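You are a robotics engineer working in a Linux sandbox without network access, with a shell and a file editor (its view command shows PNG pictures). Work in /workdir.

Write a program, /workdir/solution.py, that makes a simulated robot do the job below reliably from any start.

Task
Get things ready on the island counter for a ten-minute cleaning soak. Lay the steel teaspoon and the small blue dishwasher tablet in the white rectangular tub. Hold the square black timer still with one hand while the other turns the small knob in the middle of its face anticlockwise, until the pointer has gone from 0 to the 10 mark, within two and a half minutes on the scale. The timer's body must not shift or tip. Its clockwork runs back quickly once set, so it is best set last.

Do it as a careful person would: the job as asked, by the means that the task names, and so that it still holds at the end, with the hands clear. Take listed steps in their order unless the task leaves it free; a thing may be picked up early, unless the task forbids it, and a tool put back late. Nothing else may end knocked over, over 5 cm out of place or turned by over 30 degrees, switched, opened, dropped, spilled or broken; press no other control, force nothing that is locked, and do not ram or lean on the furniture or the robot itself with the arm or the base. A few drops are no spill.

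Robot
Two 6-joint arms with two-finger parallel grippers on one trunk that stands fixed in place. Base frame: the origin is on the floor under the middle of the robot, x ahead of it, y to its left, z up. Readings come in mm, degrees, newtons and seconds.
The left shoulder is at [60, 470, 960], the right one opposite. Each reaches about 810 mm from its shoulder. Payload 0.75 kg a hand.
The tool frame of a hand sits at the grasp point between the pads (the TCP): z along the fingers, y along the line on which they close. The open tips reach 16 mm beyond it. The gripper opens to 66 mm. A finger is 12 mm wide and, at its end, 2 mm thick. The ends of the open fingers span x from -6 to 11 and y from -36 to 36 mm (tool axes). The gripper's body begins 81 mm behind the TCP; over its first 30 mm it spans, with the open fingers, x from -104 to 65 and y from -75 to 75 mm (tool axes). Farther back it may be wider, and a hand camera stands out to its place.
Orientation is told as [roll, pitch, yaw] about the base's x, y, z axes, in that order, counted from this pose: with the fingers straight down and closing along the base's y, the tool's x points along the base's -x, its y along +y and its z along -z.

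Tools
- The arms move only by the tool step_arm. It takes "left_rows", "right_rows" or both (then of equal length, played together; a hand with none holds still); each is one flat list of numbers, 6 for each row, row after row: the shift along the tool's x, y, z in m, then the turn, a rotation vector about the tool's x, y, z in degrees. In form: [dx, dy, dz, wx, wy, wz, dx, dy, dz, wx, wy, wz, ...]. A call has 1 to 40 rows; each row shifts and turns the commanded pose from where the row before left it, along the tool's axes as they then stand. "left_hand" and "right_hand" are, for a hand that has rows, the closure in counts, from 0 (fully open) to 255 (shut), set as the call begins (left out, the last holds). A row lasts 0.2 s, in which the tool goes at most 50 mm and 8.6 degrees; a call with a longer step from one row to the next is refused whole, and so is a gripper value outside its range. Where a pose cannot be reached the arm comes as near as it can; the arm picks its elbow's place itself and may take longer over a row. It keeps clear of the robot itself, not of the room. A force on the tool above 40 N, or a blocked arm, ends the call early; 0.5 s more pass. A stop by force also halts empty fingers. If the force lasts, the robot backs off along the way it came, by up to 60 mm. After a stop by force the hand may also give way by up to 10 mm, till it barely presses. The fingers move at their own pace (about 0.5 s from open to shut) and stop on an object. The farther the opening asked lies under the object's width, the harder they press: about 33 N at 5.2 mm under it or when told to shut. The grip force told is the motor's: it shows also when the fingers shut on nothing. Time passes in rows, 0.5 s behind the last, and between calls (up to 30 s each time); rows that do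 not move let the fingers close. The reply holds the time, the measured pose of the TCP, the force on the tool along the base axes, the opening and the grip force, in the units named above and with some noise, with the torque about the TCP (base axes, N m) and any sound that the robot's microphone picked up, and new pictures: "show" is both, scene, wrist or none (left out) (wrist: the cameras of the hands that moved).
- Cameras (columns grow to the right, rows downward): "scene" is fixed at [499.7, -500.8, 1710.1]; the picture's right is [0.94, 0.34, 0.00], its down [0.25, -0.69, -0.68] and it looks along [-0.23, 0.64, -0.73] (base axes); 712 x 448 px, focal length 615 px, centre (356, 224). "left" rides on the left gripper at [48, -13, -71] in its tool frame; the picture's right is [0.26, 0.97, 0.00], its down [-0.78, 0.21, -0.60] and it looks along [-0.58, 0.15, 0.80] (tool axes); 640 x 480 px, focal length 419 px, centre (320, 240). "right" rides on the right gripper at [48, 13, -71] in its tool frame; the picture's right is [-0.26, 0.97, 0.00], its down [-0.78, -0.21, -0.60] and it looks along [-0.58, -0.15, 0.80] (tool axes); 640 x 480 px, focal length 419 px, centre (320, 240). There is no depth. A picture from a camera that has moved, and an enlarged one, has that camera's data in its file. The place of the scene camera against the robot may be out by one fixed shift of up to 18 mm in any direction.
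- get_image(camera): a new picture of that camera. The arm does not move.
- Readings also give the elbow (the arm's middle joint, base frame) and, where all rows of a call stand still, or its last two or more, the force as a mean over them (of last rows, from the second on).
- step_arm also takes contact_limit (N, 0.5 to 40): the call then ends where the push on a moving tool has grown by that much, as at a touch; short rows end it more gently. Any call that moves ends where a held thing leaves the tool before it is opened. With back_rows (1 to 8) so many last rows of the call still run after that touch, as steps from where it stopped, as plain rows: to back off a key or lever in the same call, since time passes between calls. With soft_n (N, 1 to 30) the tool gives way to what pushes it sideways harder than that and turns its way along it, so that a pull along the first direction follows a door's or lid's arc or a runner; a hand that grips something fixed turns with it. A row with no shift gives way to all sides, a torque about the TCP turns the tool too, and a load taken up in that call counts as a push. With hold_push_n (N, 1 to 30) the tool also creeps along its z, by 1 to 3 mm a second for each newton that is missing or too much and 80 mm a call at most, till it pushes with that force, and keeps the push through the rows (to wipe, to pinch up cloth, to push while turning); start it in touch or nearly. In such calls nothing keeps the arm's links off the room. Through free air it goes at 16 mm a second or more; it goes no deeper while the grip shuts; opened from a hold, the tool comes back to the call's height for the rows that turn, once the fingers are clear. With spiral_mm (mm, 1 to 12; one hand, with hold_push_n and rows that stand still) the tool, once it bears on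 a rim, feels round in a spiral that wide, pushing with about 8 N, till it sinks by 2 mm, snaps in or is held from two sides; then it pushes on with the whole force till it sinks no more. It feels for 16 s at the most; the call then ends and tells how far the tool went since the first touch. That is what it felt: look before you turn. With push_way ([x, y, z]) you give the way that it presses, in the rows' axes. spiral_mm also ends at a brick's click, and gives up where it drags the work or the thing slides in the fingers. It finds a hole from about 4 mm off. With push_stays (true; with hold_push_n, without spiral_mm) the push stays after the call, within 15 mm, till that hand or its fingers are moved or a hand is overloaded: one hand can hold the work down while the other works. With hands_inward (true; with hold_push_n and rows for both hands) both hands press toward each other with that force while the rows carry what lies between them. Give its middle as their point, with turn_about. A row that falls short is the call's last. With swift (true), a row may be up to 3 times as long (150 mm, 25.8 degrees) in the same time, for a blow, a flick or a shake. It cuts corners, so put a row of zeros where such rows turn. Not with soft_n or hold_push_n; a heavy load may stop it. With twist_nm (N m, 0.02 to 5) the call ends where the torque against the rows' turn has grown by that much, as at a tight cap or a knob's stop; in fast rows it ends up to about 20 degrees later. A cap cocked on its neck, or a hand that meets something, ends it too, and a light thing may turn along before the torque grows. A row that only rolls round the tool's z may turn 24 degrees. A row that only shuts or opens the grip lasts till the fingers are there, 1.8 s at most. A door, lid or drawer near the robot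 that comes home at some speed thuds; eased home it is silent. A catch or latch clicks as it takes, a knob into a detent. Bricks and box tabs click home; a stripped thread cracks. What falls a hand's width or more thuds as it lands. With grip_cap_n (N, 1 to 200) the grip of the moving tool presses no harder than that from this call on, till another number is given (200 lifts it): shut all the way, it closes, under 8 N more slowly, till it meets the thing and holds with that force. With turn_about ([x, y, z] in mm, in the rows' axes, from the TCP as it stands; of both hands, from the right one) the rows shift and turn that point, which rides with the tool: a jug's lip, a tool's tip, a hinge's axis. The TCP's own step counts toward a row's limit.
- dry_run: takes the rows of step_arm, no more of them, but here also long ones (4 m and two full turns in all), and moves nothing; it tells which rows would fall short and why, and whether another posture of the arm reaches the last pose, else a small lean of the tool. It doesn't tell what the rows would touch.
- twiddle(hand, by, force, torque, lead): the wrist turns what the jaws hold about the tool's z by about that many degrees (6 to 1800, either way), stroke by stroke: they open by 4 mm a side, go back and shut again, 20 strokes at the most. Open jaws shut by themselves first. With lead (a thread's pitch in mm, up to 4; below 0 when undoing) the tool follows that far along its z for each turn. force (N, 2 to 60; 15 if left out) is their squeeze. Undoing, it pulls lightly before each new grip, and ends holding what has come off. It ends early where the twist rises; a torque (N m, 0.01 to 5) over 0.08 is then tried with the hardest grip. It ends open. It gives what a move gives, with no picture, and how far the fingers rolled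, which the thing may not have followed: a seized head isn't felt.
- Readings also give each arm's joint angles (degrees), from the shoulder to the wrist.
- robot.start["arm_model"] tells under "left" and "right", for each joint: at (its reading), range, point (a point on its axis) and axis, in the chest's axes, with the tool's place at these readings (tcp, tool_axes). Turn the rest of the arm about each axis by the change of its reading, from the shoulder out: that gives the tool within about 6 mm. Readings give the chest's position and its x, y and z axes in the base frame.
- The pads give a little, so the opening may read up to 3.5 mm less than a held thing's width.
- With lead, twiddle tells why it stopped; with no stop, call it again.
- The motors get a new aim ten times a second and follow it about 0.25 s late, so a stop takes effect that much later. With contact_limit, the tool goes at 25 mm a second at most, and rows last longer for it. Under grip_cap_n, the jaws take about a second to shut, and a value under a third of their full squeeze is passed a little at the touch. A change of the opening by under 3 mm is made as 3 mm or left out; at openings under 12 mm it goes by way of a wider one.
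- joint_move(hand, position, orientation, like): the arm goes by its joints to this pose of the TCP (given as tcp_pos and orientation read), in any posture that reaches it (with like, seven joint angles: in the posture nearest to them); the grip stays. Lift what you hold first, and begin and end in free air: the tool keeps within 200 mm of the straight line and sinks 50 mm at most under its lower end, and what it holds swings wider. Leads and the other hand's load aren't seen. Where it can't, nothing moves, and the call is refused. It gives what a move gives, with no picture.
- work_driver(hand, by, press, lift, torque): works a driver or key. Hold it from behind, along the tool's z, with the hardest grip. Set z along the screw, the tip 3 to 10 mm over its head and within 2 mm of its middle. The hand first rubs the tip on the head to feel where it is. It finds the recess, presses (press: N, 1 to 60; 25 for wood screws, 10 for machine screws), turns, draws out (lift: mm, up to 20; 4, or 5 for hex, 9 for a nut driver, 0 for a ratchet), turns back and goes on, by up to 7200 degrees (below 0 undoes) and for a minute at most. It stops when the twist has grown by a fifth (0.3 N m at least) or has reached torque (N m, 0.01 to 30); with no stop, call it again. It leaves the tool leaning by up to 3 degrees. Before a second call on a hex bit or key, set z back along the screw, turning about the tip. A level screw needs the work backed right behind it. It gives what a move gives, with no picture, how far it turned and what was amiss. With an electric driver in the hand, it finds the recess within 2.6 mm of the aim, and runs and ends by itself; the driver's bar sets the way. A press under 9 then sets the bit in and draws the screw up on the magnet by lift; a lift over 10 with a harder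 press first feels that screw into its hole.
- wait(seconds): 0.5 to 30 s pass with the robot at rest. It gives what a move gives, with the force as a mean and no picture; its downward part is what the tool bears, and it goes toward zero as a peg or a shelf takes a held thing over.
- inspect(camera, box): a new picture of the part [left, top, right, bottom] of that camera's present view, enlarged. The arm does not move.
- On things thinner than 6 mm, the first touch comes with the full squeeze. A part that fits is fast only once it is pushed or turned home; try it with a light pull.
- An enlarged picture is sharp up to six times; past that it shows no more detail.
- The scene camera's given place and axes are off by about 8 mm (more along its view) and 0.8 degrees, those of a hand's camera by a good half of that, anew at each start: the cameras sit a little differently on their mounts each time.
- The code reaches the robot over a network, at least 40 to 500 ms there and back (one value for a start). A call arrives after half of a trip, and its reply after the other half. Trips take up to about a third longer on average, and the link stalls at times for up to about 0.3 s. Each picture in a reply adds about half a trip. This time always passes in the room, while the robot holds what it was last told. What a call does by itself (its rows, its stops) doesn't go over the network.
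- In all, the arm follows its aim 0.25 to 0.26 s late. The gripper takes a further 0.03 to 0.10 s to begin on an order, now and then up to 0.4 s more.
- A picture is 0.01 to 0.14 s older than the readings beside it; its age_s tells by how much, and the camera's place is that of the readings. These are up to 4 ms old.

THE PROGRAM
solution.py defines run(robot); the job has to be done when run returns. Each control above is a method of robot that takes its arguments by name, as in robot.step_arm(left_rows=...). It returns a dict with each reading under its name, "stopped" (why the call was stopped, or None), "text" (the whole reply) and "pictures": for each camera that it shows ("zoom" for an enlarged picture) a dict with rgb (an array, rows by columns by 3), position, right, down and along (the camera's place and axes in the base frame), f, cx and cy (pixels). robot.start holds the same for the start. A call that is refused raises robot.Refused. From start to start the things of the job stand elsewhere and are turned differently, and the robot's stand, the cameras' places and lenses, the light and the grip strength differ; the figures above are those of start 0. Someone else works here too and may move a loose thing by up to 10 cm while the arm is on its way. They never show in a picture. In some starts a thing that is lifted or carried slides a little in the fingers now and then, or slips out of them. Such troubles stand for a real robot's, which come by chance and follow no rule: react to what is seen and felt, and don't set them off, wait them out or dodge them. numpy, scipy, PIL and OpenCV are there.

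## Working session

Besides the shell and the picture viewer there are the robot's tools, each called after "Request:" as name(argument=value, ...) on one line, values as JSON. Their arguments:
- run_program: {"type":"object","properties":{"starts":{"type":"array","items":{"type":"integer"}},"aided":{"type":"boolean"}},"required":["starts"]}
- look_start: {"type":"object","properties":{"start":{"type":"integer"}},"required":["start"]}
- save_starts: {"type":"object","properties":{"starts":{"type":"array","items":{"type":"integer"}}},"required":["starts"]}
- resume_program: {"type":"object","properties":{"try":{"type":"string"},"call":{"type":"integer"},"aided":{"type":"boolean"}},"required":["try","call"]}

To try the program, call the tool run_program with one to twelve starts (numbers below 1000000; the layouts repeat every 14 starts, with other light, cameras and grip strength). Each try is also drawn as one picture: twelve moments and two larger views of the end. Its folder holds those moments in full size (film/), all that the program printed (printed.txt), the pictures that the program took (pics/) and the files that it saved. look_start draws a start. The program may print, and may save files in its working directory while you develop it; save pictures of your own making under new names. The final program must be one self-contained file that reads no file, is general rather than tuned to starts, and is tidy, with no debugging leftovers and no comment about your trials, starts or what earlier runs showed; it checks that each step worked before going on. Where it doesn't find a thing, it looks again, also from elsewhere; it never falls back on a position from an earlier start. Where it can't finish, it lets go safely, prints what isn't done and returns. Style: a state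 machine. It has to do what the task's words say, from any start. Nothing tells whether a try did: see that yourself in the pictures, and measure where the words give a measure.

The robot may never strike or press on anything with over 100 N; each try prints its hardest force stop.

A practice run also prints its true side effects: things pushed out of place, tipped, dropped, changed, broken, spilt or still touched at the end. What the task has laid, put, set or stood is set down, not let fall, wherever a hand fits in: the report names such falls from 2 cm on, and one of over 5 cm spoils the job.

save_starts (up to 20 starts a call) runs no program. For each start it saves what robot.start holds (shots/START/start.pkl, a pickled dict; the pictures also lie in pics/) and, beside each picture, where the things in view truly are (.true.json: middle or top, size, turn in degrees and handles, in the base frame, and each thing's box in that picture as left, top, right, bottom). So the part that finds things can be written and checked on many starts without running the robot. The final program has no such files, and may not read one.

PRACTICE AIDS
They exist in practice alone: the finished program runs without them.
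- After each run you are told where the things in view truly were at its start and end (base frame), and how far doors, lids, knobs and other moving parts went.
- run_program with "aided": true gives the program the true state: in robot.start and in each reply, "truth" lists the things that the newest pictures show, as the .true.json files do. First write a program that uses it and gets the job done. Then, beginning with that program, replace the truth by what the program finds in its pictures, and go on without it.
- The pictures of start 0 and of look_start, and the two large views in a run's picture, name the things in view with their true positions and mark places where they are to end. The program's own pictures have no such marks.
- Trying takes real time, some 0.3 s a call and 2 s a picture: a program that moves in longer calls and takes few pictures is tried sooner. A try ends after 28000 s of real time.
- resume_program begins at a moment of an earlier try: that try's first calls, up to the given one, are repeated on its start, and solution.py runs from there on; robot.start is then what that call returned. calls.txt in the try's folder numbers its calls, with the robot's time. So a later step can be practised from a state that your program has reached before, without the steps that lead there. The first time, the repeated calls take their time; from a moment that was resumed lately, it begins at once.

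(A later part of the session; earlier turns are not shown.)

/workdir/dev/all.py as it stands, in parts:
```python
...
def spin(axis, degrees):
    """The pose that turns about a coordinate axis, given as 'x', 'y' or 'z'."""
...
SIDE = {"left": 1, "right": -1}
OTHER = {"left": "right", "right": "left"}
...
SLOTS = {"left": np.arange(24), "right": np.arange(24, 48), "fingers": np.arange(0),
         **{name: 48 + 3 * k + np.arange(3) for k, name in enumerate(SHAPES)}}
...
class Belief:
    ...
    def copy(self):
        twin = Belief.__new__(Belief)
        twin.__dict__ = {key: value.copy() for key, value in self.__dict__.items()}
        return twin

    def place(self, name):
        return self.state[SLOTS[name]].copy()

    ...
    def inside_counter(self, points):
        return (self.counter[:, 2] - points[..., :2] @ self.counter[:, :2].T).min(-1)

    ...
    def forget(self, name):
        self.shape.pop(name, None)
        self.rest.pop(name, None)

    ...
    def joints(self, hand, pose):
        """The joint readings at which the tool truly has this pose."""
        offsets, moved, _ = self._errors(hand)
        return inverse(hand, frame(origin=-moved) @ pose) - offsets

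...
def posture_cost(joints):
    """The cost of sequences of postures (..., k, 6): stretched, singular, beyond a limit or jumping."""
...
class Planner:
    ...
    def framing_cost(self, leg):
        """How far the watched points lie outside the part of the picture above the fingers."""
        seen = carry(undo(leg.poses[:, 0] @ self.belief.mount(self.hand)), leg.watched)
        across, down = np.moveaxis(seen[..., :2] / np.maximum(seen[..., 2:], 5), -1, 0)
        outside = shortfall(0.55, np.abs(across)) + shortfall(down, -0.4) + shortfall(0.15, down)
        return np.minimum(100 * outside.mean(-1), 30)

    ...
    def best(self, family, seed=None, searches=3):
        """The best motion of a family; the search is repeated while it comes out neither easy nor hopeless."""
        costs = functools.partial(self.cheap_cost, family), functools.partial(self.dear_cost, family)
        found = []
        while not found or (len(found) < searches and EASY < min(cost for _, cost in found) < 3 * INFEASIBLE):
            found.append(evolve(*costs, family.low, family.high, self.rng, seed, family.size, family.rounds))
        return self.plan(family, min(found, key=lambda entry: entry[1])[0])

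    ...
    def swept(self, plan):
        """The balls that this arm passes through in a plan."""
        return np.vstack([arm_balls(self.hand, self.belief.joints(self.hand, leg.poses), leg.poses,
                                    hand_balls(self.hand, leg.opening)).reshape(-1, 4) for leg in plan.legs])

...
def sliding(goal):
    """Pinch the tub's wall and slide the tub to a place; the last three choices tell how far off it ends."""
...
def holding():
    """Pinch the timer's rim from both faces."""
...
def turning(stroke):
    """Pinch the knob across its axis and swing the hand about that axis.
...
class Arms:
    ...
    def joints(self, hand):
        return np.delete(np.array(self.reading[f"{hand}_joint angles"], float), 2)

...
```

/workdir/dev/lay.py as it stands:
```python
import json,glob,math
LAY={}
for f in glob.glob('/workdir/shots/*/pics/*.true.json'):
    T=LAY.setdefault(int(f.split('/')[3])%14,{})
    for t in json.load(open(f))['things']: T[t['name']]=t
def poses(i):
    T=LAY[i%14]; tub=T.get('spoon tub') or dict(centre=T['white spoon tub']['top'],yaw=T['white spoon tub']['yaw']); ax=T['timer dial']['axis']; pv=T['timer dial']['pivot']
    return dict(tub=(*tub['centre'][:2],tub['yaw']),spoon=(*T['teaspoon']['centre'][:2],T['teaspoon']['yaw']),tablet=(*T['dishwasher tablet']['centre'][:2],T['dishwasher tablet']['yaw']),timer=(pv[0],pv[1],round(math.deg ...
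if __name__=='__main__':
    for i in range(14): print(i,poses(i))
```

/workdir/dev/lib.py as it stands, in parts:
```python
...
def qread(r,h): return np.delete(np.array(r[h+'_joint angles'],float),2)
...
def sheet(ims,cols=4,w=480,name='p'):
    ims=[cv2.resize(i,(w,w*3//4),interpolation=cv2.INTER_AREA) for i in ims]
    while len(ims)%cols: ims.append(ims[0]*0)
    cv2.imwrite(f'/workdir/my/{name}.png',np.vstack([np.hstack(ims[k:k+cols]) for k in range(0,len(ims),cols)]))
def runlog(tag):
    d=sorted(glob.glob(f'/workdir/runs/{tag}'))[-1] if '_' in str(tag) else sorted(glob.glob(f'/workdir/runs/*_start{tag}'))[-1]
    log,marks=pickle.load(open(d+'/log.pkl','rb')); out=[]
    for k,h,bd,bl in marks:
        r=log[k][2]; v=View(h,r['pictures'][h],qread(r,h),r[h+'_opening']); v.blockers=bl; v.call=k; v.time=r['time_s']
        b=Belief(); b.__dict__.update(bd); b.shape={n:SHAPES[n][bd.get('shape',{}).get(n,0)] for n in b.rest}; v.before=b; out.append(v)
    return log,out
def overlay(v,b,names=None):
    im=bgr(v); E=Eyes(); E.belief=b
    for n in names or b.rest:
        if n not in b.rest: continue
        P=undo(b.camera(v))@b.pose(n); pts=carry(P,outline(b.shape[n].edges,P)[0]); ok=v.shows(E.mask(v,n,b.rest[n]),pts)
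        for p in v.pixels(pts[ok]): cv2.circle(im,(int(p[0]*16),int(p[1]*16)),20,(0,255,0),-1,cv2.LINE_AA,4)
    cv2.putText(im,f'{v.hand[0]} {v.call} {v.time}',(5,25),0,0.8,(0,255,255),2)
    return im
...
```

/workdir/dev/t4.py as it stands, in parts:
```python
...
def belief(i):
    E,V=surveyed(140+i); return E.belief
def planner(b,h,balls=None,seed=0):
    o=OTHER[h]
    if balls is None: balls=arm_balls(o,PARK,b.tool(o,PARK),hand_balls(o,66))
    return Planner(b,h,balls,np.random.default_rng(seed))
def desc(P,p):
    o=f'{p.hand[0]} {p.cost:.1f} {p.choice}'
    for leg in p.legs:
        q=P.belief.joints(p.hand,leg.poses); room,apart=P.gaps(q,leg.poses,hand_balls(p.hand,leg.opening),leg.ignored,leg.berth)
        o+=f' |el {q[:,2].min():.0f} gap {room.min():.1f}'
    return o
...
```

Request:
run_program(starts=[20,22,23,24,29,47])

```text
start 20: the program ran to its end; ended at 214 s after 54 calls; force stops 0; side effects: none; picture: runs/015_start20/film.png
truly, at the start (base frame, mm): teaspoon middle [383.0, -53.0, 956.0], turned -30.0 degrees; white spoon tub top [595.0, 45.0, 954.0], turned -90.0 degrees; dishwasher tablet middle [356.0, -186.0, 958.0], turned -45.0 degrees; visual timer middle [579.0, -151.0, 1048.0], turned 176.0 degrees; timer dial middle [582.0, -107.0, 1048.0], turned to 0.0 degrees (shut 0.0, open 330.0); spoon tub middle [595.0, 45.0, 984.0], turned -90.0 degrees
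truly, at the end (base frame, mm): teaspoon middle [604.0, 45.0, 960.0], turned -70.0 degrees; white spoon tub top [595.0, 44.0, 954.0], turned -91.0 degrees; dishwasher tablet middle [614.0, 71.0, 967.0], turned -1.0 degrees; visual timer middle [579.0, -151.0, 1048.0], turned 176.0 degrees; timer dial middle [582.0, -107.0, 1048.0], turned to 0.0 degrees (shut 0.0, open 330.0); spoon tub middle [595.0, 44.0, 984.0], turned -91.0 degrees
truly, parts that move: timer dial turns from 0 (shut) to 330 (open) degrees: 0 at the start, 0 to 0 on the way, 0 at the end; island baking cupboard top drawer slides from 0 (shut) to 225 (open) mm: 0 at the start, 0 to 0 on the way, 0 at the end
Not done: setting the timer to ten minutes
take pick seek:spo pick seek:tab seek:tim cpu 510 calls 55

start 22: the program ran to its end; ended at 241 s after 76 calls; force stops 0; side effects: none; picture: runs/015_start22/film.png
truly, at the start (base frame, mm): teaspoon middle [376.0, 9.0, 956.0], turned -57.0 degrees; white spoon tub top [663.0, 137.0, 954.0], turned 8.0 degrees; dishwasher tablet middle [372.0, 138.0, 958.0], turned 31.0 degrees; visual timer middle [535.0, -103.0, 1048.0], turned 2.0 degrees; timer dial middle [536.0, -147.0, 1048.0], turned to 0.0 degrees (shut 0.0, open 330.0); spoon tub middle [663.0, 137.0, 984.0], turned 8.0 degrees
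truly, at the end (base frame, mm): teaspoon middle [656.0, 134.0, 960.0], turned 7.0 degrees; white spoon tub top [663.0, 137.0, 954.0], turned 8.0 degrees; dishwasher tablet middle [624.0, 98.0, 962.0], turned -7.0 degrees; visual timer middle [535.0, -104.0, 1048.0], turned 2.0 degrees; timer dial middle [536.0, -149.0, 1048.0], turned to 57.8 degrees (shut 0.0, open 330.0); spoon tub middle [663.0, 137.0, 984.0], turned 8.0 degrees
truly, parts that move: timer dial turns from 0 (shut) to 330 (open) degrees: 0 at the start, 0 to 68 on the way, 57.8 at the end
The spoon and the tablet are in the tub, and the timer is set.
take pick seek:spo pick seek:tab seek:tim seek:tim turn cpu 39 calls 77

start 23: the program ran to its end; ended at 215 s after 70 calls; force stops 0; side effects: none; picture: runs/015_start23/film.png
truly, at the start (base frame, mm): teaspoon middle [470.0, 162.0, 956.0], turned -79.0 degrees; white spoon tub top [636.0, 287.0, 954.0], turned -81.0 degrees; dishwasher tablet middle [493.0, 19.0, 958.0], turned -161.0 degrees; visual timer middle [622.0, 21.0, 1048.0], turned -53.0 degrees; timer dial middle [586.0, -5.0, 1048.0], turned to 0.0 degrees (shut 0.0, open 330.0)
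truly, at the end (base frame, mm): visual timer middle [621.0, 21.0, 1048.0], turned -53.0 degrees; timer dial middle [586.0, -6.0, 1048.0], turned to 58.3 degrees (shut 0.0, open 330.0); spoon tub middle [636.0, 287.0, 984.0], turned -81.0 degrees
truly, parts that move: timer dial turns from 0 (shut) to 330 (open) degrees: 0 at the start, 0 to 68 on the way, 58.3 at the end; island baking cupboard top drawer slides from 0 (shut) to 225 (open) mm: 0 at the start, 0 to 0 on the way, 0 at the end
The spoon and the tablet are in the tub, and the timer is set.
take pick seek:spo pick seek:tab seek:tim turn cpu 35 calls 71

start 24: the program ran to its end; ended at 238 s after 74 calls; force stops 0; side effects: none; picture: runs/015_start24/film.png
truly, at the start (base frame, mm): teaspoon middle [316.0, 84.0, 956.0], turned 113.0 degrees; white spoon tub top [602.0, 73.0, 954.0], turned -156.0 degrees; dishwasher tablet middle [333.0, -176.0, 958.0], turned -151.0 degrees; visual timer middle [547.0, -136.0, 1048.0], turned -139.0 degrees; timer dial middle [518.0, -103.0, 1048.0], turned to 0.0 degrees (shut 0.0, open 330.0); spoon tub middle [602.0, 73.0, 984.0], turned -156.0 degrees; muffin cup middle [410.0, 54.0, 801.0], turned -180.0 degrees; muffin cup middle [510.0, 53.0, 801.0], turned -180.0 degrees
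truly, at the end (base frame, mm): teaspoon middle [599.0, 60.0, 960.0], turned -155.0 degrees; white spoon tub top [602.0, 73.0, 954.0], turned -156.0 degrees; dishwasher tablet middle [621.0, 100.0, 962.0], turned -130.0 degrees; visual timer middle [547.0, -137.0, 1048.0], turned -139.0 degrees; timer dial middle [518.0, -103.0, 1048.0], turned to 58.7 degrees (shut 0.0, open 330.0); spoon tub middle [602.0, 73.0, 984.0], turned -156.0 degrees; muffin cup middle [510.0, 53.0, 801.0], turned -180.0 degrees; muffin cup middle [410.0, 54.0, 801.0], turned -180.0 degrees; island baking cupboard top drawer middle [610.0, 43.0, 811.0], slid to 0.0 (shut 0.0, open 225.0); muffin cup middle [609.0, 53.0, 801.0], turned -180.0 degrees; muffin cup middle [709.0, 55.0, 801.0], turned -180.0 degrees; muffin cup middle [812.0, 52.0, 801.0], turned -180.0 degrees
truly, parts that move: timer dial turns from 0 (shut) to 330 (open) degrees: 0 at the start, 0 to 68.6 on the way, 58.7 at the end; island baking cupboard top drawer slides from 0 (shut) to 225 (open) mm: 0 at the start, 0 to 0 on the way, 0 at the end
The spoon and the tablet are in the tub, and the timer is set.
take pick seek:spo pick seek:tub seek:tab seek:tim turn cpu 46 calls 75

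start 29: the program ran to its end; ended at 374 s after 119 calls; force stops 0; side effects: none; picture: runs/015_start29/film.png
truly, at the start (base frame, mm): teaspoon middle [380.0, 30.0, 955.0], turned 0.0 degrees; white spoon tub top [666.0, 64.0, 954.0], turned 94.0 degrees; dishwasher tablet middle [431.0, 110.0, 958.0], turned -5.0 degrees; visual timer middle [410.0, -105.0, 1048.0], turned 126.0 degrees; timer dial middle [446.0, -79.0, 1048.0], turned to 0.0 degrees (shut 0.0, open 330.0); spoon tub middle [666.0, 64.0, 984.0], turned 94.0 degrees
truly, at the end (base frame, mm): teaspoon middle [656.0, 66.0, 960.0], turned -80.0 degrees; white spoon tub top [661.0, 65.0, 954.0], turned 94.0 degrees; dishwasher tablet middle [684.0, 114.0, 962.0], turned -60.0 degrees; visual timer middle [410.0, -104.0, 1048.0], turned 126.0 degrees; timer dial middle [446.0, -78.0, 1048.0], turned to 61.3 degrees (shut 0.0, open 330.0); spoon tub middle [661.0, 65.0, 984.0], turned 94.0 degrees
truly, parts that move: timer dial turns from 0 (shut) to 330 (open) degrees: 0 at the start, 0 to 70.8 on the way, 61.3 at the end; island baking cupboard top drawer slides from 0 (shut) to 225 (open) mm: 0 at the start, 0 to 0 on the way, 0 at the end
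The spoon and the tablet are in the tub, and the timer is set.
take slid seek:tub seek:spo pick seek:spo pick seek:tab slid seek:tub seek:tab seek:spo seek:tim turn turn cpu 47 calls 120

start 47: the program ran to its end; ended at 591 s after 179 calls; force stops 1, the hardest at 40 N; side effects: none; picture: runs/015_start47/film.png
truly, at the start (base frame, mm): teaspoon middle [472.0, 29.0, 956.0], turned 42.0 degrees; white spoon tub top [721.0, 171.0, 954.0], turned -105.0 degrees; dishwasher tablet middle [513.0, -61.0, 958.0], turned -179.0 degrees; visual timer middle [581.0, -20.0, 1048.0], turned -90.0 degrees; timer dial middle [537.0, -20.0, 1048.0], turned to 0.0 degrees (shut 0.0, open 330.0)
truly, at the end (base frame, mm): teaspoon middle [727.0, 167.0, 960.0], turned 79.0 degrees; white spoon tub top [709.0, 168.0, 954.0], turned -100.0 degrees; dishwasher tablet middle [697.0, 172.0, 962.0], turned 176.0 degrees; visual timer middle [580.0, -21.0, 1048.0], turned -91.0 degrees; timer dial middle [536.0, -21.0, 1048.0], turned to 58.7 degrees (shut 0.0, open 330.0); spoon tub middle [709.0, 168.0, 984.0], turned -100.0 degrees; island baking cupboard top drawer middle [760.0, 143.0, 811.0], slid to 0.0 (shut 0.0, open 225.0)
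truly, parts that move: timer dial turns from 0 (shut) to 330 (open) degrees: 0 at the start, 0 to 68.1 on the way, 58.7 at the end; island baking cupboard top drawer slides from 0 (shut) to 225 (open) mm: 0 at the start, 0 to 0 on the way, 0 at the end
Halted: stopped in row 3 (right hand): the force on the tool passed its limit at 40 N (the readings are from after the stop); the commanded pose is now the measured one
The spoon and the tablet are in the tub, and the timer is set.
take slid seek:tub pick seek:spo pick seek:spo pick seek:tab reco seek:tim seek:tub sear pick seek:tab sear slid seek:tub seek:tab seek:spo seek:tim turn cpu 133 calls 180
```

```bash
cd /workdir && cat runs/015_start47/trace.txt | cut -c1-190; echo; cat runs/015_start20/trace.txt | cut -c1-190 | tail -42
```

```text
   5.5 #4 take_stock stock 
  57.9 #23 plan_transfer spoon 
  57.9 #23 approach tub  plan l 8.5 [  0.5  -0.3   0.7 -48.8  -2.4   0.5   0.    0.6 -14.9  -0.1]
     look l 30.1 tub:57/58*[ 0.6 -1.1 -0.8]
  82.0 #25 slide_tub tub 
     entered [-2.8  1.9 -1.6] dz 3.1
     grip 3.4
  96.3 #31 seek tub ['tub']
     look l 66.1 tub:197/201*[-1.  -0.1  0.3] spoon:12/13
     found tub [639.3 191.4  74.6] 0.0 0 moved [-1.  -0.1  0.3]
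 105.3 #34 plan_transfer spoon 
 105.3 #34 approach spoon  plan r 15.4 [ -1.    0.1 -49.1  -4.7   0.8 -15.   -0.1   0.6   1.6   4.   -7.6   0.    0.5   1.6]
     look r 30.1 timer:84/87*[-0.3  0.1  0. ] tub:39/39*[ 0.3 -0.4  0. ] tablet:41/41*[-1.4  0.4  0.1] spoon:43/44*[-0.5  0.  -0. ]
 147.1 #37 pick spoon 
     entered [-2.3  1.1 -0.5] dz 1.9
     grip 7.4
 156.6 #41 carry_over spoon 
     look r 7.0 tub:61/61*[-0.1  0.2  0.2]
 160.1 #43 lay spoon  plan r 14.2 [ -1.    0.1 -49.1  -4.7   0.8 -15.   -0.1   0.6   1.6   4.   -7.6   0.    0.5   1.6]
     entered [ 0.8  0.6 -1.2] dz -0.0
 166.9 #46 seek spoon ['spoon']
     look r 66.1 timer:25/31*[-0.3 -0.2  0.3] tub:75/75*[ 0.3 -0.4 -0.4]
     found spoon [482.2 177.9  54.9] 0.0 0 moved [  9.7 148.9  13.3]
 174.7 #49 plan_transfer spoon 
 174.7 #49 approach spoon  plan l 12.1 [  0.4   2.6  -4.    7.7  -0.    2.5   0.1  -0.2 -82.2  22.1  -0.2   5.7   0.3   5.6]
     look l 30.1 tub:51/51*[-1.  -0.5  0.1] spoon:36/38*[-1.  -0.1  0.3]
 190.5 #52 pick spoon 
     entered [-0.3 -1.  -3.8] dz 3.6
     grip 5.0
 200.3 #57 carry_over spoon 
     look l 5.0 tub:19/19
 204.4 #59 lay spoon  plan l 12.0 [  0.4   2.6  -4.    7.7  -0.    2.5   0.1  -0.2 -82.2  22.1  -0.2   5.7   0.3   5.6]
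     entered [-0.8  1.4 -3.3] dz 3.6
 210.9 #62 seek spoon ['spoon']
     look l 66.1 tub:143/144*[ 0.2 -0.  -0. ]
     found spoon [654.9 188.7  72.7] 4.0 0 moved [173.7  10.9  17.5]
 217.1 #65 plan_transfer tablet 
 217.1 #65 approach tablet  plan r 28.0 [ -0.1   0.   35.3  -5.    0.   -3.1  -0.1   0.5 152.3 -25.    8.9   0.    0.3   0. ]
     look r 52.0 timer:42/44*[-0.6 -0.4 -0.5] tablet:56/56*[-0.1 -0.8 -0.1]
 256.5 #68 pick tablet 
     entered [-0.   2.5 -0. ] dz -0.2
     grip 26.1
 263.9 #71 carry_over tablet 
     look r 25.9 
 269.4 #73 lay tablet  plan r 27.4 [ -0.1   0.   35.3  -5.    0.   -3.1  -0.1   0.5 152.3 -25.    8.9   0.    0.3   0. ]
     entered [ 3.2 -2.1 -2.4] dz 4.5
 275.8 #76 seek tablet ['tablet']
STOPPED 76 stopped in row 3 (right hand): the force on the tool passed its limit at 40 N (the readings are from after the stop); the commanded pose is now the measured one
 277.0 #77 recover tablet 
 277.0 #77 seek tablet ['timer', 'tub']
     look r 66.1 timer:222/234*[0.7 0.3 0. ] tub:172/181*[-0.5  0.2 -0.3] spoon:13/14
     found timer [572.3 -20.4 179.8] 0.0 0 moved [0.7 0.3 0. ]
 289.8 #81 seek tablet ['tub']
     look l 66.1 timer:23/24 tub:178/205*[ 0.2 -0.4  0.3] spoon:65/72*[-0.  -0.2  0. ]
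     found tub [638.8 190.1  74.5] 0.0 0 moved [ 0.2 -0.4  0.3]
 301.7 #84 search tablet 
     look l 66.1 timer:121/135*[-0.1  0.6 -0.2] tub:241/259*[-0.   0.3  0.1] spoon:60/72*[ 0.1 -0.4  0.5]
     look r 66.1 timer:226/234*[-0.2  0.3  0.2] tub:95/110*[ 0.3  0.3 -0. ] spoon:31/38*[-0.1 -0.6 -0.3]
     look l 66.1 timer:120/120*[0.4 0.1 0. ]
     look r 66.1 timer:121/123*[-0.2  0.1 -0.1] tub:148/171*[0.3 0.4 0. ] spoon:47/49*[-0.5 -0.4 -0.6]
     look l 66.1 timer:158/165*[-0.   0.1  0.1] tub:28/28*[-0.3 -0.2  0. ]
     look r 66.1 timer:221/234*[ 0.3 -0.5  0.1] tub:149/159*[-0.2  0.2  0. ]
     look l 66.1 timer:85/89*[ 0.1  0.2 -0.2] tub:85/85*[ 0.1 -0.6  0. ]
     look r 66.1 timer:165/173*[-0.  -0.3  0.2] tub:30/30*[ 0.1  0.1 -0. ]
     found tablet [480.7 159.7  47.6] 0.0 0 moved [ -31.9  221.4 -133.4]
 358.4 #103 plan_transfer tablet 
 358.4 #103 approach tablet  plan l 16.2 [  0.1   0.5  -5.3  -0.6   0.1   4.5   0.1   0.1  10.1  -0.  -23.5   5.7   0.3   2.6]
     look l 52.0 tub:103/106*[-0.   1.2 -0.2] tablet:56/56*[ 0.1  0.3 -0.1]
 378.5 #105 pick tablet 
     entered [-0.1 -0.3  1.1] dz -1.1
     grip 25.6
 390.0 #108 carry_over tablet 
     look l 25.6 tub:38/38*[ 0.6 -0.2 -0.3] spoon:57/58*[ 0.7 -0.3  0.6]
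 395.7 #110 lay tablet  plan l 14.8 [  0.    0.4  -5.4  -0.6   0.   -0.1   0.1   0.1   9.8  -0.  -24.2   5.2   0.3   4. ]
     entered [-5.8 -0.1 -5.5] dz 7.7
 405.1 #113 seek tablet ['tablet']
     look l 65.5 tub:109/109*[-0.3 -0.1  0.5] spoon:60/72*[-0.7  0.5 -0.4]
     look l 65.5 timer:0/9 tub:194/196*[-0.1 -0.2 -0.1] spoon:56/72*[0.2 0.1 0.2]
     look l 65.5 tub:188/204*[-0.  0. -0.] spoon:46/72
 432.3 #121 search tablet 
     look l 65.5 timer:202/218*[-0.1  0.  -0.2] tub:134/140*[-0.3 -0.2 -0. ] spoon:27/28*[0.2 0.3 0.3]
     look r 66.1 timer:220/234*[-0.1 -0.2  0.1] tub:166/166*[ 0.   0.1 -0. ] spoon:14/14
     look l 65.5 timer:213/234*[-0.2  0.1 -0.1] tub:78/81*[-0.  -0.  -0.2] spoon:13/13
     look r 66.1 timer:221/230*[-0.1 -0.1 -0. ] tub:143/173*[0.1 0.1 0.2] spoon:29/34*[ 0.2 -0.4 -0. ]
     look l 65.5 timer:226/234*[ 0.1  0.1 -0. ] tub:75/75*[-0.  -0.5 -0.2] spoon:18/20
     look r 66.1 timer:120/131*[ 0.1 -0.4 -0. ] tub:150/156*[-0.1  0.1  0.1]
     look l 65.5 tub:112/135*[-0.3 -0.   0.1] spoon:22/39
     look r 66.1 timer:55/55*[ 0.2 -0.1  0.2]
     found tablet [637.9 192.6 177.4] 4.0 0 moved [157.1  32.7 130. ]
 497.3 #141 plan_return tub 
 497.3 #141 approach tub  plan l 4.4 [  0.4  -0.3   0.9 -46.   -1.8   0.    0.4  -9.8   3.4   5.4]
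     look l 29.5 tub:49/49*[ 1.8 -0.1 -0.1]
 507.9 #143 slide_tub tub 
     entered [ 1.2 -2.   0.1] dz -0.8
     grip 3.4
 521.6 #149 seek tub ['tub', 'spoon', 'tablet']
     look l 66.1 timer:19/19 tub:202/211*[-2.  -3.2 -0.1]
     found tub [711.6 169.4  80.1] 0.0 0 moved [-2.  -3.2 -0.1]
 529.6 #152 seek tub ['spoon', 'tablet']
     look l 66.1 tub:153/154*[-0.6 -0.8 -0. ]
     found tablet [698.7 173.3 176. ] 4.0 0 moved [ 60.2 -20.5  -1.5]
 532.9 #154 seek tub ['spoon']
     look l 66.1 tub:153/171*[ 0.1 -0.2 -0. ] tablet:56/56*[0.2 0.1 0. ]
     found spoon [728.6 167.6  79.1] 4.0 0 moved [ 72.7 -21.    6. ]
 535.8 #156 plan_timer timer 
 535.8 #156 seek timer ['timer']
     look l 66.1 timer:208/234*[-0.1  0.3 -0.1] tub:106/117*[ 0.1  0.1 -0.1] tablet:38/38*[ 0.2 -0.4  0.1] spoon:64/72*[-0.1  0.2  0.1]
     found timer [573.4 -18.5 179.9] 0.0 0 moved [-0.1  0.3 -0.1]
 540.2 #158 plan_timer timer 
 540.2 #158 hold_timer timer  plan l 1.9 [35.3  0.   1.2] hold 1.6 [-97.    6.9  -0.1   0.1   0.8] 72
     look l 46.1 timer:100/100*[-0.  -0.2 -0. ]
     look r 66.1 timer:44/48*[-0.1 -0.8 -0. ] tub:33/94
     entered [-3.   0.1  1.1] dz 3.0
     grip 45.0
 571.3 #169 turn_knob timer 
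     look l 46.1 timer:99/99*[-0.4  0.2 -0.8]
     pointer 0.8
     entered [-0.5  0.  -0.5] dz 0.3
     grip 23.0
 585.8 #176 check_pointer timer 
     look l 46.1 timer:94/96*[-0.   0.2  0.1] tub:14/29
     pointer 63.3
 586.6 #177 let_go timer 
     look l 46.1 timer:93/96*[ 0.  -0.4 -0.1] tub:14/29
     pointer 59.5
 590.6 #180 finish timer 

   6.0 #4 take_stock stock 
  61.5 #23 plan_transfer spoon 
  61.5 #23 approach spoon  plan l 22.3 [ -0.3   2.8  39.4  -2.1   0.2  24.1   0.2  -0.3 148.4  -1.6  -0.5   7.    0.   25. ]
     look l 30.0 timer:0/10 tablet:43/43*[-0.4  0.9 -0.1] spoon:66/68*[ 0.   0.3 -0.3]
  99.9 #26 pick spoon 
     entered [-0.  -0.8 -2.4] dz 1.9
     grip 6.3
 109.5 #29 carry_over spoon 
     look l 6.3 tub:59/59*[ 1.2 -0.5  0.1]
 127.5 #32 lay spoon  plan l 10.8 [ -0.3   2.8  39.4  -2.1   0.2  24.1   0.2  -0.3 148.4  -1.6  -0.5   7.    0.   25. ]
     entered [ 1.5  1.8 -1.1] dz 1.7
 135.9 #35 seek spoon ['spoon']
     look l 65.9 timer:20/20 tub:139/142*[-0.3  0.7 -0.6]
     found spoon [599.8  47.  289.2] 4.0 0 moved [221.6  97.3 -40.2]
 150.1 #39 plan_transfer tablet 
 150.1 #39 approach tablet  plan l 24.7 [ -0.    2.2 -52.   -2.3   1.  -11.3   0.3  -0.2  28.2  -6.7  11.6  14.9   0.1   8.1]
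     look l 51.9 timer:15/22 tablet:56/56*[2.2 1.2 0.6]
 169.4 #41 pick tablet 
     entered [-1.9 -2.  -2.1] dz 2.9
     grip 25.8
 177.6 #44 carry_over tablet 
     look l 25.8 tub:54/55*[-0.3  1.3  0.1]
 183.2 #46 lay tablet  plan l 24.2 [ -0.    2.2 -52.   -2.3   1.  -11.3   0.3  -0.2  28.2  -6.7  11.6  14.9   0.1   8.1]
     entered [0.7 1.  1.3] dz -1.6
 190.0 #49 seek tablet ['tablet']
     look l 65.7 timer:37/37*[-0.2  0.8 -0.4] tub:165/169*[ 0.2 -1.   0.1] spoon:58/72*[-0.   0.5  0.3]
     found tablet [613.2  74.9  -2.4] 4.0 0 moved [ 261.3  257.4 -137.5]
 200.1 #52 plan_timer timer 
 200.1 #52 seek timer ['timer']
     look l 65.7 timer:227/234*[ 0.  -0.1  0.3] tub:97/100*[ 0.3 -0.2  0.1] spoon:28/32*[-0.1 -0.  -0. ]
     found timer [ 575.4 -139.6   86.3] 0.0 0 moved [ 0.  -0.1  0.3]
 213.8 #55 plan_timer timer 
 213.8 #55 make_room timer 
 213.8 #55 plan_timer timer 
 213.8 #55 make_room timer 
 213.8 #55 plan_timer timer 
 213.8 #55 make_room timer 
 213.8 #55 plan_timer timer 
 213.8 #55 make_room timer 
 213.8 #55 finish timer 
```

View /workdir/runs/015_start20/film.png

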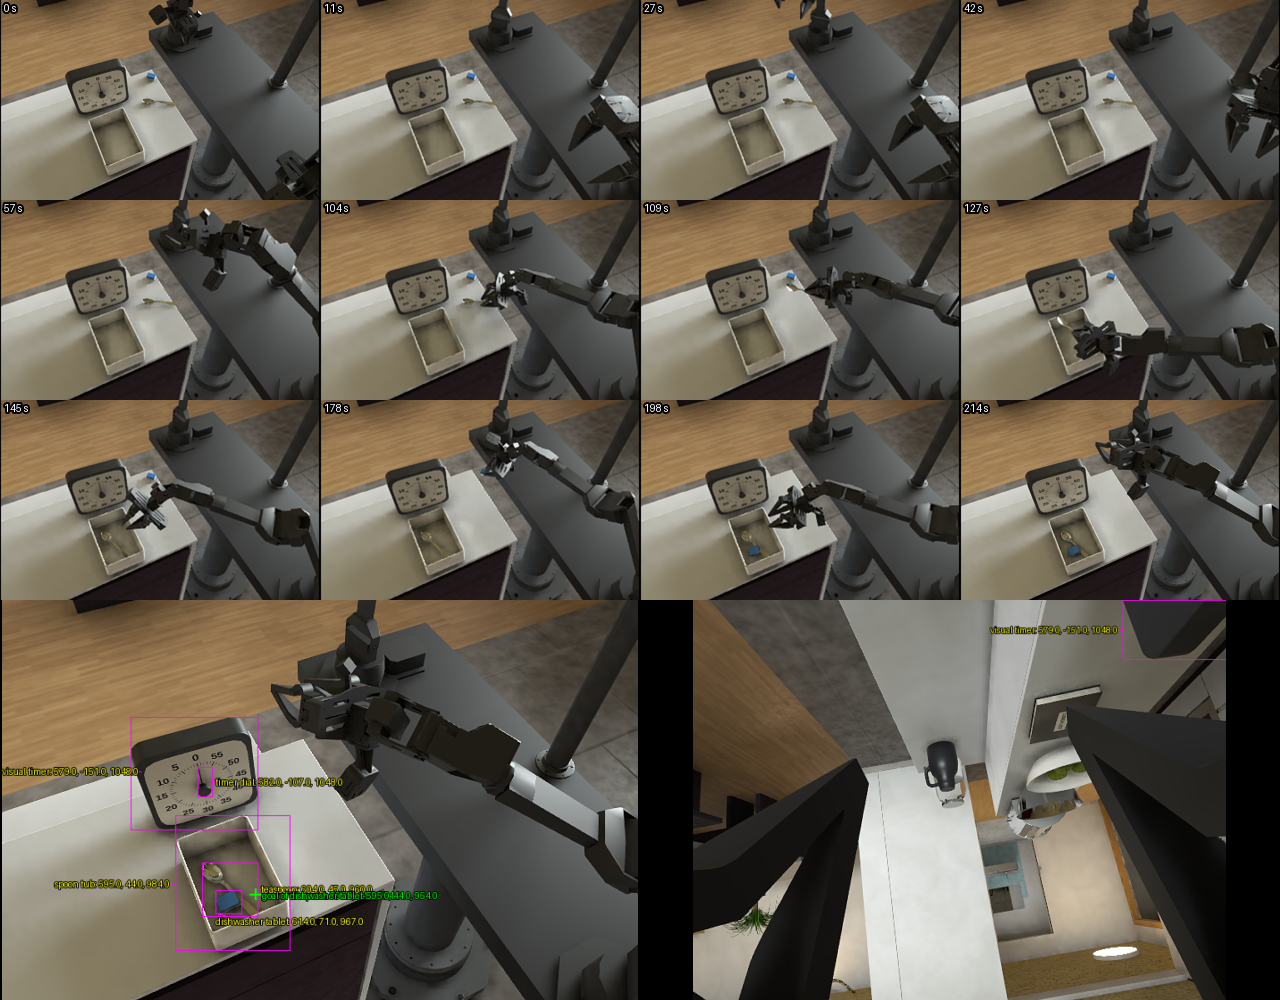

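```bash
cd /workdir/dev && export OMP_NUM_THREADS=1 OPENBLAS_NUM_THREADS=1 && cat > t6.py <<'E'
from t4 import *
b=belief(6); b.forget('spoon'); b.forget('tablet')
def show(b,tag):
    for h in SIDE:
        for sweep in (72,42,32):
            P=planner(b,h); k=P.best(turning(sweep),searches=1)
            q=b.joints(h,k.legs[0].poses)
            s=f'{tag} {sweep} turn {desc(P,k)} post {posture_cost(q):.0f} frame {P.framing_cost(k.legs[0]._replace(poses=k.legs[0].poses[None]))[0]:.0f}'
            if k.cost<300: Q=planner(b,OTHER[h],P.swept(k)); g=Q.best(holding()); s+=f'   hold {desc(Q,g)}'
            print(s)
            if sweep==32: print(q)
show(b,'as is')
c=b.copy(); c.forget('tub'); show(c,'no tub')
print(b.counter,b.place('tub'))
E
python t6.py
```

```text
as is 72 turn l 1190.2 [185.9 -16.7   6.6] |el -8 gap -8.2 post 791 frame 0
as is 42 turn l 431.1 [-17.6  53.5  23.8] |el 28 gap -8.6 post 10 frame 6
as is 32 turn l 330.2 [-13.5  60.5  14.3] |el 29 gap -5.8 post 9 frame 0
[[  54.3   48.5   63.2 -125.7   45.1   37.1]
 [  52.1   51.    58.7 -145.4   35.1   51.5]
 [  52.3   57.6   45.1 -139.    29.5   43.8]
 [  52.6   55.    45.3 -123.7   23.6   33.3]
 [  52.7   53.6   43.1  -99.3   19.3   13.5]
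 [  52.4   53.6   38.2  -66.5   19.5  -15. ]
 [  52.    56.    28.8  -38.    26.5  -39.5]
 [  51.7   45.9   47.2  -50.4   20.6  -25.8]
 [  53.5   43.4   49.   -55.1   36.6  -21.4]
 [  54.6   43.4   60.5  -96.6   34.8   14.7]
 [  52.5   46.2   57.1 -115.1   21.3   30.5]]
as is 72 turn r 1666.7 [-192.3  -65.2  -10. ] |el -26 gap -9.2 post 1189 frame 30
as is 42 turn r 632.3 [166.1 -72.1  -6.3] |el 28 gap -13.4 post 10 frame 28
as is 32 turn r 454.6 [-189.8  -69.1   -6.2] |el 28 gap -8.3 post 10 frame 26
[[  60.    54.7   51.3 -103.8   80.7   20.3]
 [  56.4   54.6   49.8 -101.    82.1   18.9]
 [  54.    52.4   53.6 -101.9   80.2   21. ]
 [  54.3   50.1   52.7  -94.1   77.7   13.7]
 [  54.2   48.7   50.   -85.8   76.3    5.2]
 [  53.8   48.6   45.1  -77.1   76.5   -4.3]
 [  53.1   50.2   37.1  -68.5   78.9  -15. ]
 [  55.4   54.3   28.1  -68.2   82.8  -18.8]
 [  58.8   53.3   28.3  -68.4   80.1  -18.3]
 [  60.3   50.1   47.1  -86.9   76.5    4.5]
 [  56.6   50.9   45.5  -85.1   78.9    3.1]]
no tub 72 turn l 513.1 [148.5 -21.8  15.9] |el 6 gap 3.1 post 480 frame 0
no tub 42 turn l 14.8 [161.9 -28.1  20.2] |el 29 gap 4.0 post 9 frame 0   hold r 1.7 [-67.6   5.4   0.1   0.8   0.2] |el 87 gap 9.4
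no tub 32 turn l 9.3 [-193.8  -28.6    4.8] |el 34 gap 5.1 post 6 frame 0   hold r 1.7 [-68.8   6.3  -0.1   0.1   0. ] |el 88 gap 9.4
[[ 36.2  46.8  63.2 127.6  41.  -53. ]
 [ 39.2  51.   54.5 131.   32.2 -53.8]
 [ 40.7  57.   42.5 124.7  27.5 -46. ]
 [ 40.8  55.6  42.6 116.1  24.4 -30.9]
 [ 40.8  54.9  41.4 103.6  22.4 -11.7]
 [ 40.8  54.9  38.8  88.1  22.4  10.5]
 [ 40.6  55.9  34.3  72.5  24.8  33.1]
 [ 39.1  48.3  48.3  85.8  24.8  18.1]
 [ 36.1  43.1  58.7  98.7  32.    4. ]
 [ 36.4  43.9  62.8 116.8  34.7 -28.2]
 [ 39.4  48.5  53.6 114.2  25.5 -23.7]]
no tub 72 turn r 1623.2 [170.5 -61.2 -10. ] |el -34 gap -2.1 post 1381 frame 30
no tub 42 turn r 632.9 [166.1 -72.2  -6.2] |el 28 gap -13.4 post 10 frame 28
no tub 32 turn r 455.6 [-189.8  -69.2   -6.3] |el 28 gap -8.3 post 10 frame 26
[[  60.    54.6   51.6 -103.8   80.6   20.4]
 [  56.4   54.5   50.  -101.    82.    19.1]
 [  54.    52.3   53.8 -101.9   80.1   21.1]
 [  54.3   50.    52.9  -94.1   77.6   13.8]
 [  54.2   48.6   50.2  -85.8   76.2    5.3]
 [  53.8   48.5   45.3  -77.1   76.4   -4.2]
 [  53.    50.1   37.3  -68.5   78.7  -14.9]
 [  55.4   54.    28.5  -68.2   82.7  -18.6]
 [  58.8   53.    28.8  -68.4   79.9  -18. ]
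 [  60.2   49.9   47.3  -86.9   76.4    4.6]
 [  56.6   50.8   45.7  -85.1   78.7    3.2]]
[[   1.     0.   829.3]
 [   0.     1.   147.8]
 [  -1.     0.  -339.6]
 [  -0.    -1.   220.4]] [589.3  47.8  89.7]
```

```bash
cd /workdir/dev && export OMP_NUM_THREADS=1 OPENBLAS_NUM_THREADS=1 && cat > t6.py <<'E'
from t4 import *
b=belief(6); b.forget('spoon'); b.forget('tablet'); home=b.place('tub')
def one(arg):
    a,r,yaw=arg
    c=b.copy(); goal=home+r*spin('z',a)[:3,0]+[0,0,yaw]; c.state[SLOTS['tub']]=goal
    P=planner(c,'left'); s=f'{a:4d} {r} {yaw:3d} inside {b.inside_counter(goal):.0f}'
    for sweep in (42,32,24):
        k=P.best(turning(sweep),searches=1); s+=f' | {sweep} {k.cost:.0f} {k.choice[:2].round()}'
    if k.cost<200:
        P=planner(b,'left'); p=P.best(sliding(goal),searches=1); s+=f' slide {p.cost:.0f} {p.choice[-3:]}'
    return s
with Pool(2) as p:
    for o in p.imap(one,[(0,0,0)]+[(a,40,y) for y in (0,-20,20) for a in range(0,360,45)]): print(o)
E
python t6.py
```

```text
   0 0   0 inside 100 | 42 431 [-18.  53.] | 32 330 [-14.  60.] | 24 222 [-5. 60.]
   0 40   0 inside 100 | 42 253 [-192.  -38.] | 32 126 [-10.  54.] | 24 10 [-7. 57.] slide 2 [-3.1  1.5 -1.4]
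  45 40   0 inside 72 | 42 338 [-192.  -37.] | 32 155 [-11.  59.] | 24 12 [-7. 61.] slide 2 [-1.9  0.2  0.2]
  90 40   0 inside 60 | 42 410 [-17.  53.] | 32 283 [-6. 53.] | 24 75 [-0. 55.] slide 1 [ 1.  -2.5  0.1]
 135 40   0 inside 72 | 42 630 [-21.  58.] | 32 386 [-14.  61.] | 24 234 [-3. 58.]
 180 40   0 inside 100 | 42 774 [-172.  -33.] | 32 698 [10. 23.] | 24 311 [-175.  -34.]
 225 40   0 inside 128 | 42 655 [-21.  58.] | 32 405 [-13.  60.] | 24 411 [-10.  59.]
 270 40   0 inside 140 | 42 437 [-17.  54.] | 32 370 [-13.  56.] | 24 230 [-3. 55.]
 315 40   0 inside 128 | 42 373 [-193.  -37.] | 32 200 [-10.  57.] | 24 202 [-6. 57.]
   0 40 -20 inside 100 | 42 394 [166. -36.] | 32 225 [-6. 53.] | 24 65 [ 1. 54.] slide 2 [-2.4 -0.4  2.4]
  45 40 -20 inside 72 | 42 411 [-17.  53.] | 32 251 [-12.  59.] | 24 62 [ 1. 54.] slide 2 [2.7 1.6 1.6]
  90 40 -20 inside 60 | 42 413 [-17.  53.] | 32 253 [-12.  59.] | 24 62 [ 1. 54.] slide 2 [-1.2 -2.4  0.7]
 135 40 -20 inside 72 | 42 797 [-12.  64.] | 32 457 [-16.  63.] | 24 291 [-12.  64.]
 180 40 -20 inside 100 | 42 774 [-174.  -31.] | 32 683 [-179.  -39.] | 24 338 [-176.  -33.]
 225 40 -20 inside 128 | 42 811 [14. 20.] | 32 680 [180. -36.] | 24 344 [-174.  -38.]
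 270 40 -20 inside 140 | 42 426 [-17.  53.] | 32 414 [-15.  59.] | 24 392 [-7. 61.]
 315 40 -20 inside 128 | 42 412 [-196.  -36.] | 32 361 [-15.  56.] | 24 229 [-1. 56.]
   0 40  20 inside 100 | 42 278 [-195.  -31.] | 32 14 [-8. 54.] | 24 10 [-7. 57.] slide 2 [-1.1  0.9  0.4]
  45 40  20 inside 72 | 42 270 [-192.  -37.] | 32 14 [-8. 54.] | 24 10 [-7. 57.] slide 2 [-0.8  0.6 -3.1]
  90 40  20 inside 60 | 42 413 [-17.  53.] | 32 137 [-11.  58.] | 24 11 [-7. 60.] slide 2 [ 2.3 -0.8 -0.6]
 135 40  20 inside 72 | 42 424 [-17.  53.] | 32 315 [-6. 53.] | 24 209 [-4. 56.]
 180 40  20 inside 100 | 42 530 [-19.  56.] | 32 409 [-15.  58.] | 24 369 [-1. 55.]
 225 40  20 inside 128 | 42 505 [-19.  55.] | 32 407 [-11.  58.] | 24 383 [-11.  64.]
 270 40  20 inside 140 | 42 414 [-17.  53.] | 32 338 [-13.  58.] | 24 222 [-3. 56.]
 315 40  20 inside 128 | 42 401 [-15.  53.] | 32 89 [-9. 56.] | 24 10 [-7. 58.] slide 3 [ 0.8  0.2 -1. ]
```

```bash
cd /workdir/dev && export OMP_NUM_THREADS=1 OPENBLAS_NUM_THREADS=1 && cat > t6.py <<'E'
from lib import *
log,V=runlog('015_start47')
for k in list(range(68,79))+list(range(108,114)):
    n,a,r=log[k]; h='right' if k<100 else 'left'
    print(k,n,{x:(len(y)//6 if 'rows' in x else y) for x,y in a.items()},r['time_s'],np.array(r[h+'_ft_force']),qread(r,h),np.array(r[h+'_tcp_pos']))
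print(np.array(log[76][1]['right_rows']).reshape(-1,6)[:6]*[1000,1000,1000,1,1,1])
ims=[overlay(v,v.before) for v in V if 66<v.call<74 or 103<v.call<121]
sheet(ims,3,640)
E
python t6.py
```

```text
68 step_arm {'right_rows': 10} 259.3 [ 8.1 11.4  2.7] [  51.1   32.6   67.7  -30.3   53.4 -119.1] [499.3 -54.4 969.8]
69 step_arm {'right_rows': 1, 'grip_cap_n': 14, 'right_hand': 255} 261.5 [-3.  -4.2  0.3] [  51.    32.4   68.2  -30.1   53.  -118.8] [498.9 -54.7 968.9]
70 step_arm {'right_rows': 9} 263.9 [-10.  -13.5  -9.4] [  50.9   33.1   52.7  -25.7   69.1 -127.7] [ 498.9  -58.3 1038. ]
71 step_arm {'right_rows': 17} 268.6 [ 3.7  5.9 -0.3] [  57.1   44.6   35.8   -2.2   45.6 -140.9] [ 450.5  123.6 1064.7]
72 step_arm {'right_rows': 1, 'show': 'wrist'} 269.4 [4.5 7.6 1.3] [  57.1   44.6   35.8   -2.2   45.5 -140.9] [ 450.5  123.5 1064.9]
73 step_arm {'right_rows': 11} 272.2 [-3.5 -7.9 -1.4] [  57.    53.3   35.3   -2.7   36.7 -140.6] [467.2 146.7 983.6]
74 step_arm {'right_rows': 1, 'grip_cap_n': 200.0, 'right_hand': 89} 273.2 [ 7.  11.3  3.3] [  57.    53.3   35.3   -2.7   36.5 -140.7] [467.3 147.3 984.3]
75 step_arm {'right_rows': 10} 275.8 [-12.6 -18.1  -9.8] [  57.1   43.9   35.6   -2.3   45.1 -141.3] [ 450.8  123.1 1076.2]
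76 step_arm {'right_rows': 40} 277.0 [ 8.8 13.8  8.3] [  57.    42.7   37.7   -1.7   43.6 -137.2] [ 449.6  121.9 1077.8]
77 step_arm {'right_rows': 40} 285.6 [17.1 14.3 18. ] [ 35.5   8.2  47.3  22.8  53.6 100.8] [ 455.4 -111.1 1363.6]
78 step_arm {'right_rows': 9} 288.0 [4.8 3.6 4.2] [ 32.4   3.9  48.3  25.9  55.7 132.4] [ 441.1 -142.7 1390.3]
108 step_arm {'left_rows': 20} 394.9 [-4.8  2.4 -6.2] [26.6 34.4 43.4 -4.7 73.1 12. ] [ 611.3  211.3 1063.7]
109 step_arm {'left_rows': 1, 'show': 'wrist'} 395.7 [-4.9  2.5 -6.2] [26.6 34.4 43.3 -4.7 73.2 11.9] [ 611.2  211.3 1063.9]
110 step_arm {'left_rows': 11} 401.1 [-6.7  3.7 -3. ] [26.5 42.5 43.3 -5.2 66.2 12.7] [639.5 199.2 987.9]
111 step_arm {'left_rows': 1, 'grip_cap_n': 200.0, 'left_hand': 89} 402.5 [13.4 -7.   5.8] [26.5 42.4 43.3 -5.  66.2 12.5] [639.2 198.7 987.7]
112 step_arm {'left_rows': 10} 405.1 [ 19.9 -10.6   9.1] [26.9 33.9 43.5 -4.8 70.8 12.2] [ 615.5  206.4 1072.6]
113 step_arm {'left_rows': 28} 411.3 [-10.5   2.8  -8.4] [ 14.6  29.2  52.3  18.2  59.7 147.5] [ 645.6  262.4 1090.1]
[[ 10.9  -8.9 -14.7   1.5   0.8   3.6]
 [ -1.3  -0.1  -1.6   0.3  -0.5   6.6]
 [ -1.3   0.1  -1.6   0.3  -0.6   6.6]
 [ -1.3   0.2  -1.6   0.2  -0.6   6.6]
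 [ -1.2   0.4  -1.7   0.1  -0.6   6.6]
 [ -1.2   0.5  -1.7   0.1  -0.6   6.6]]
```

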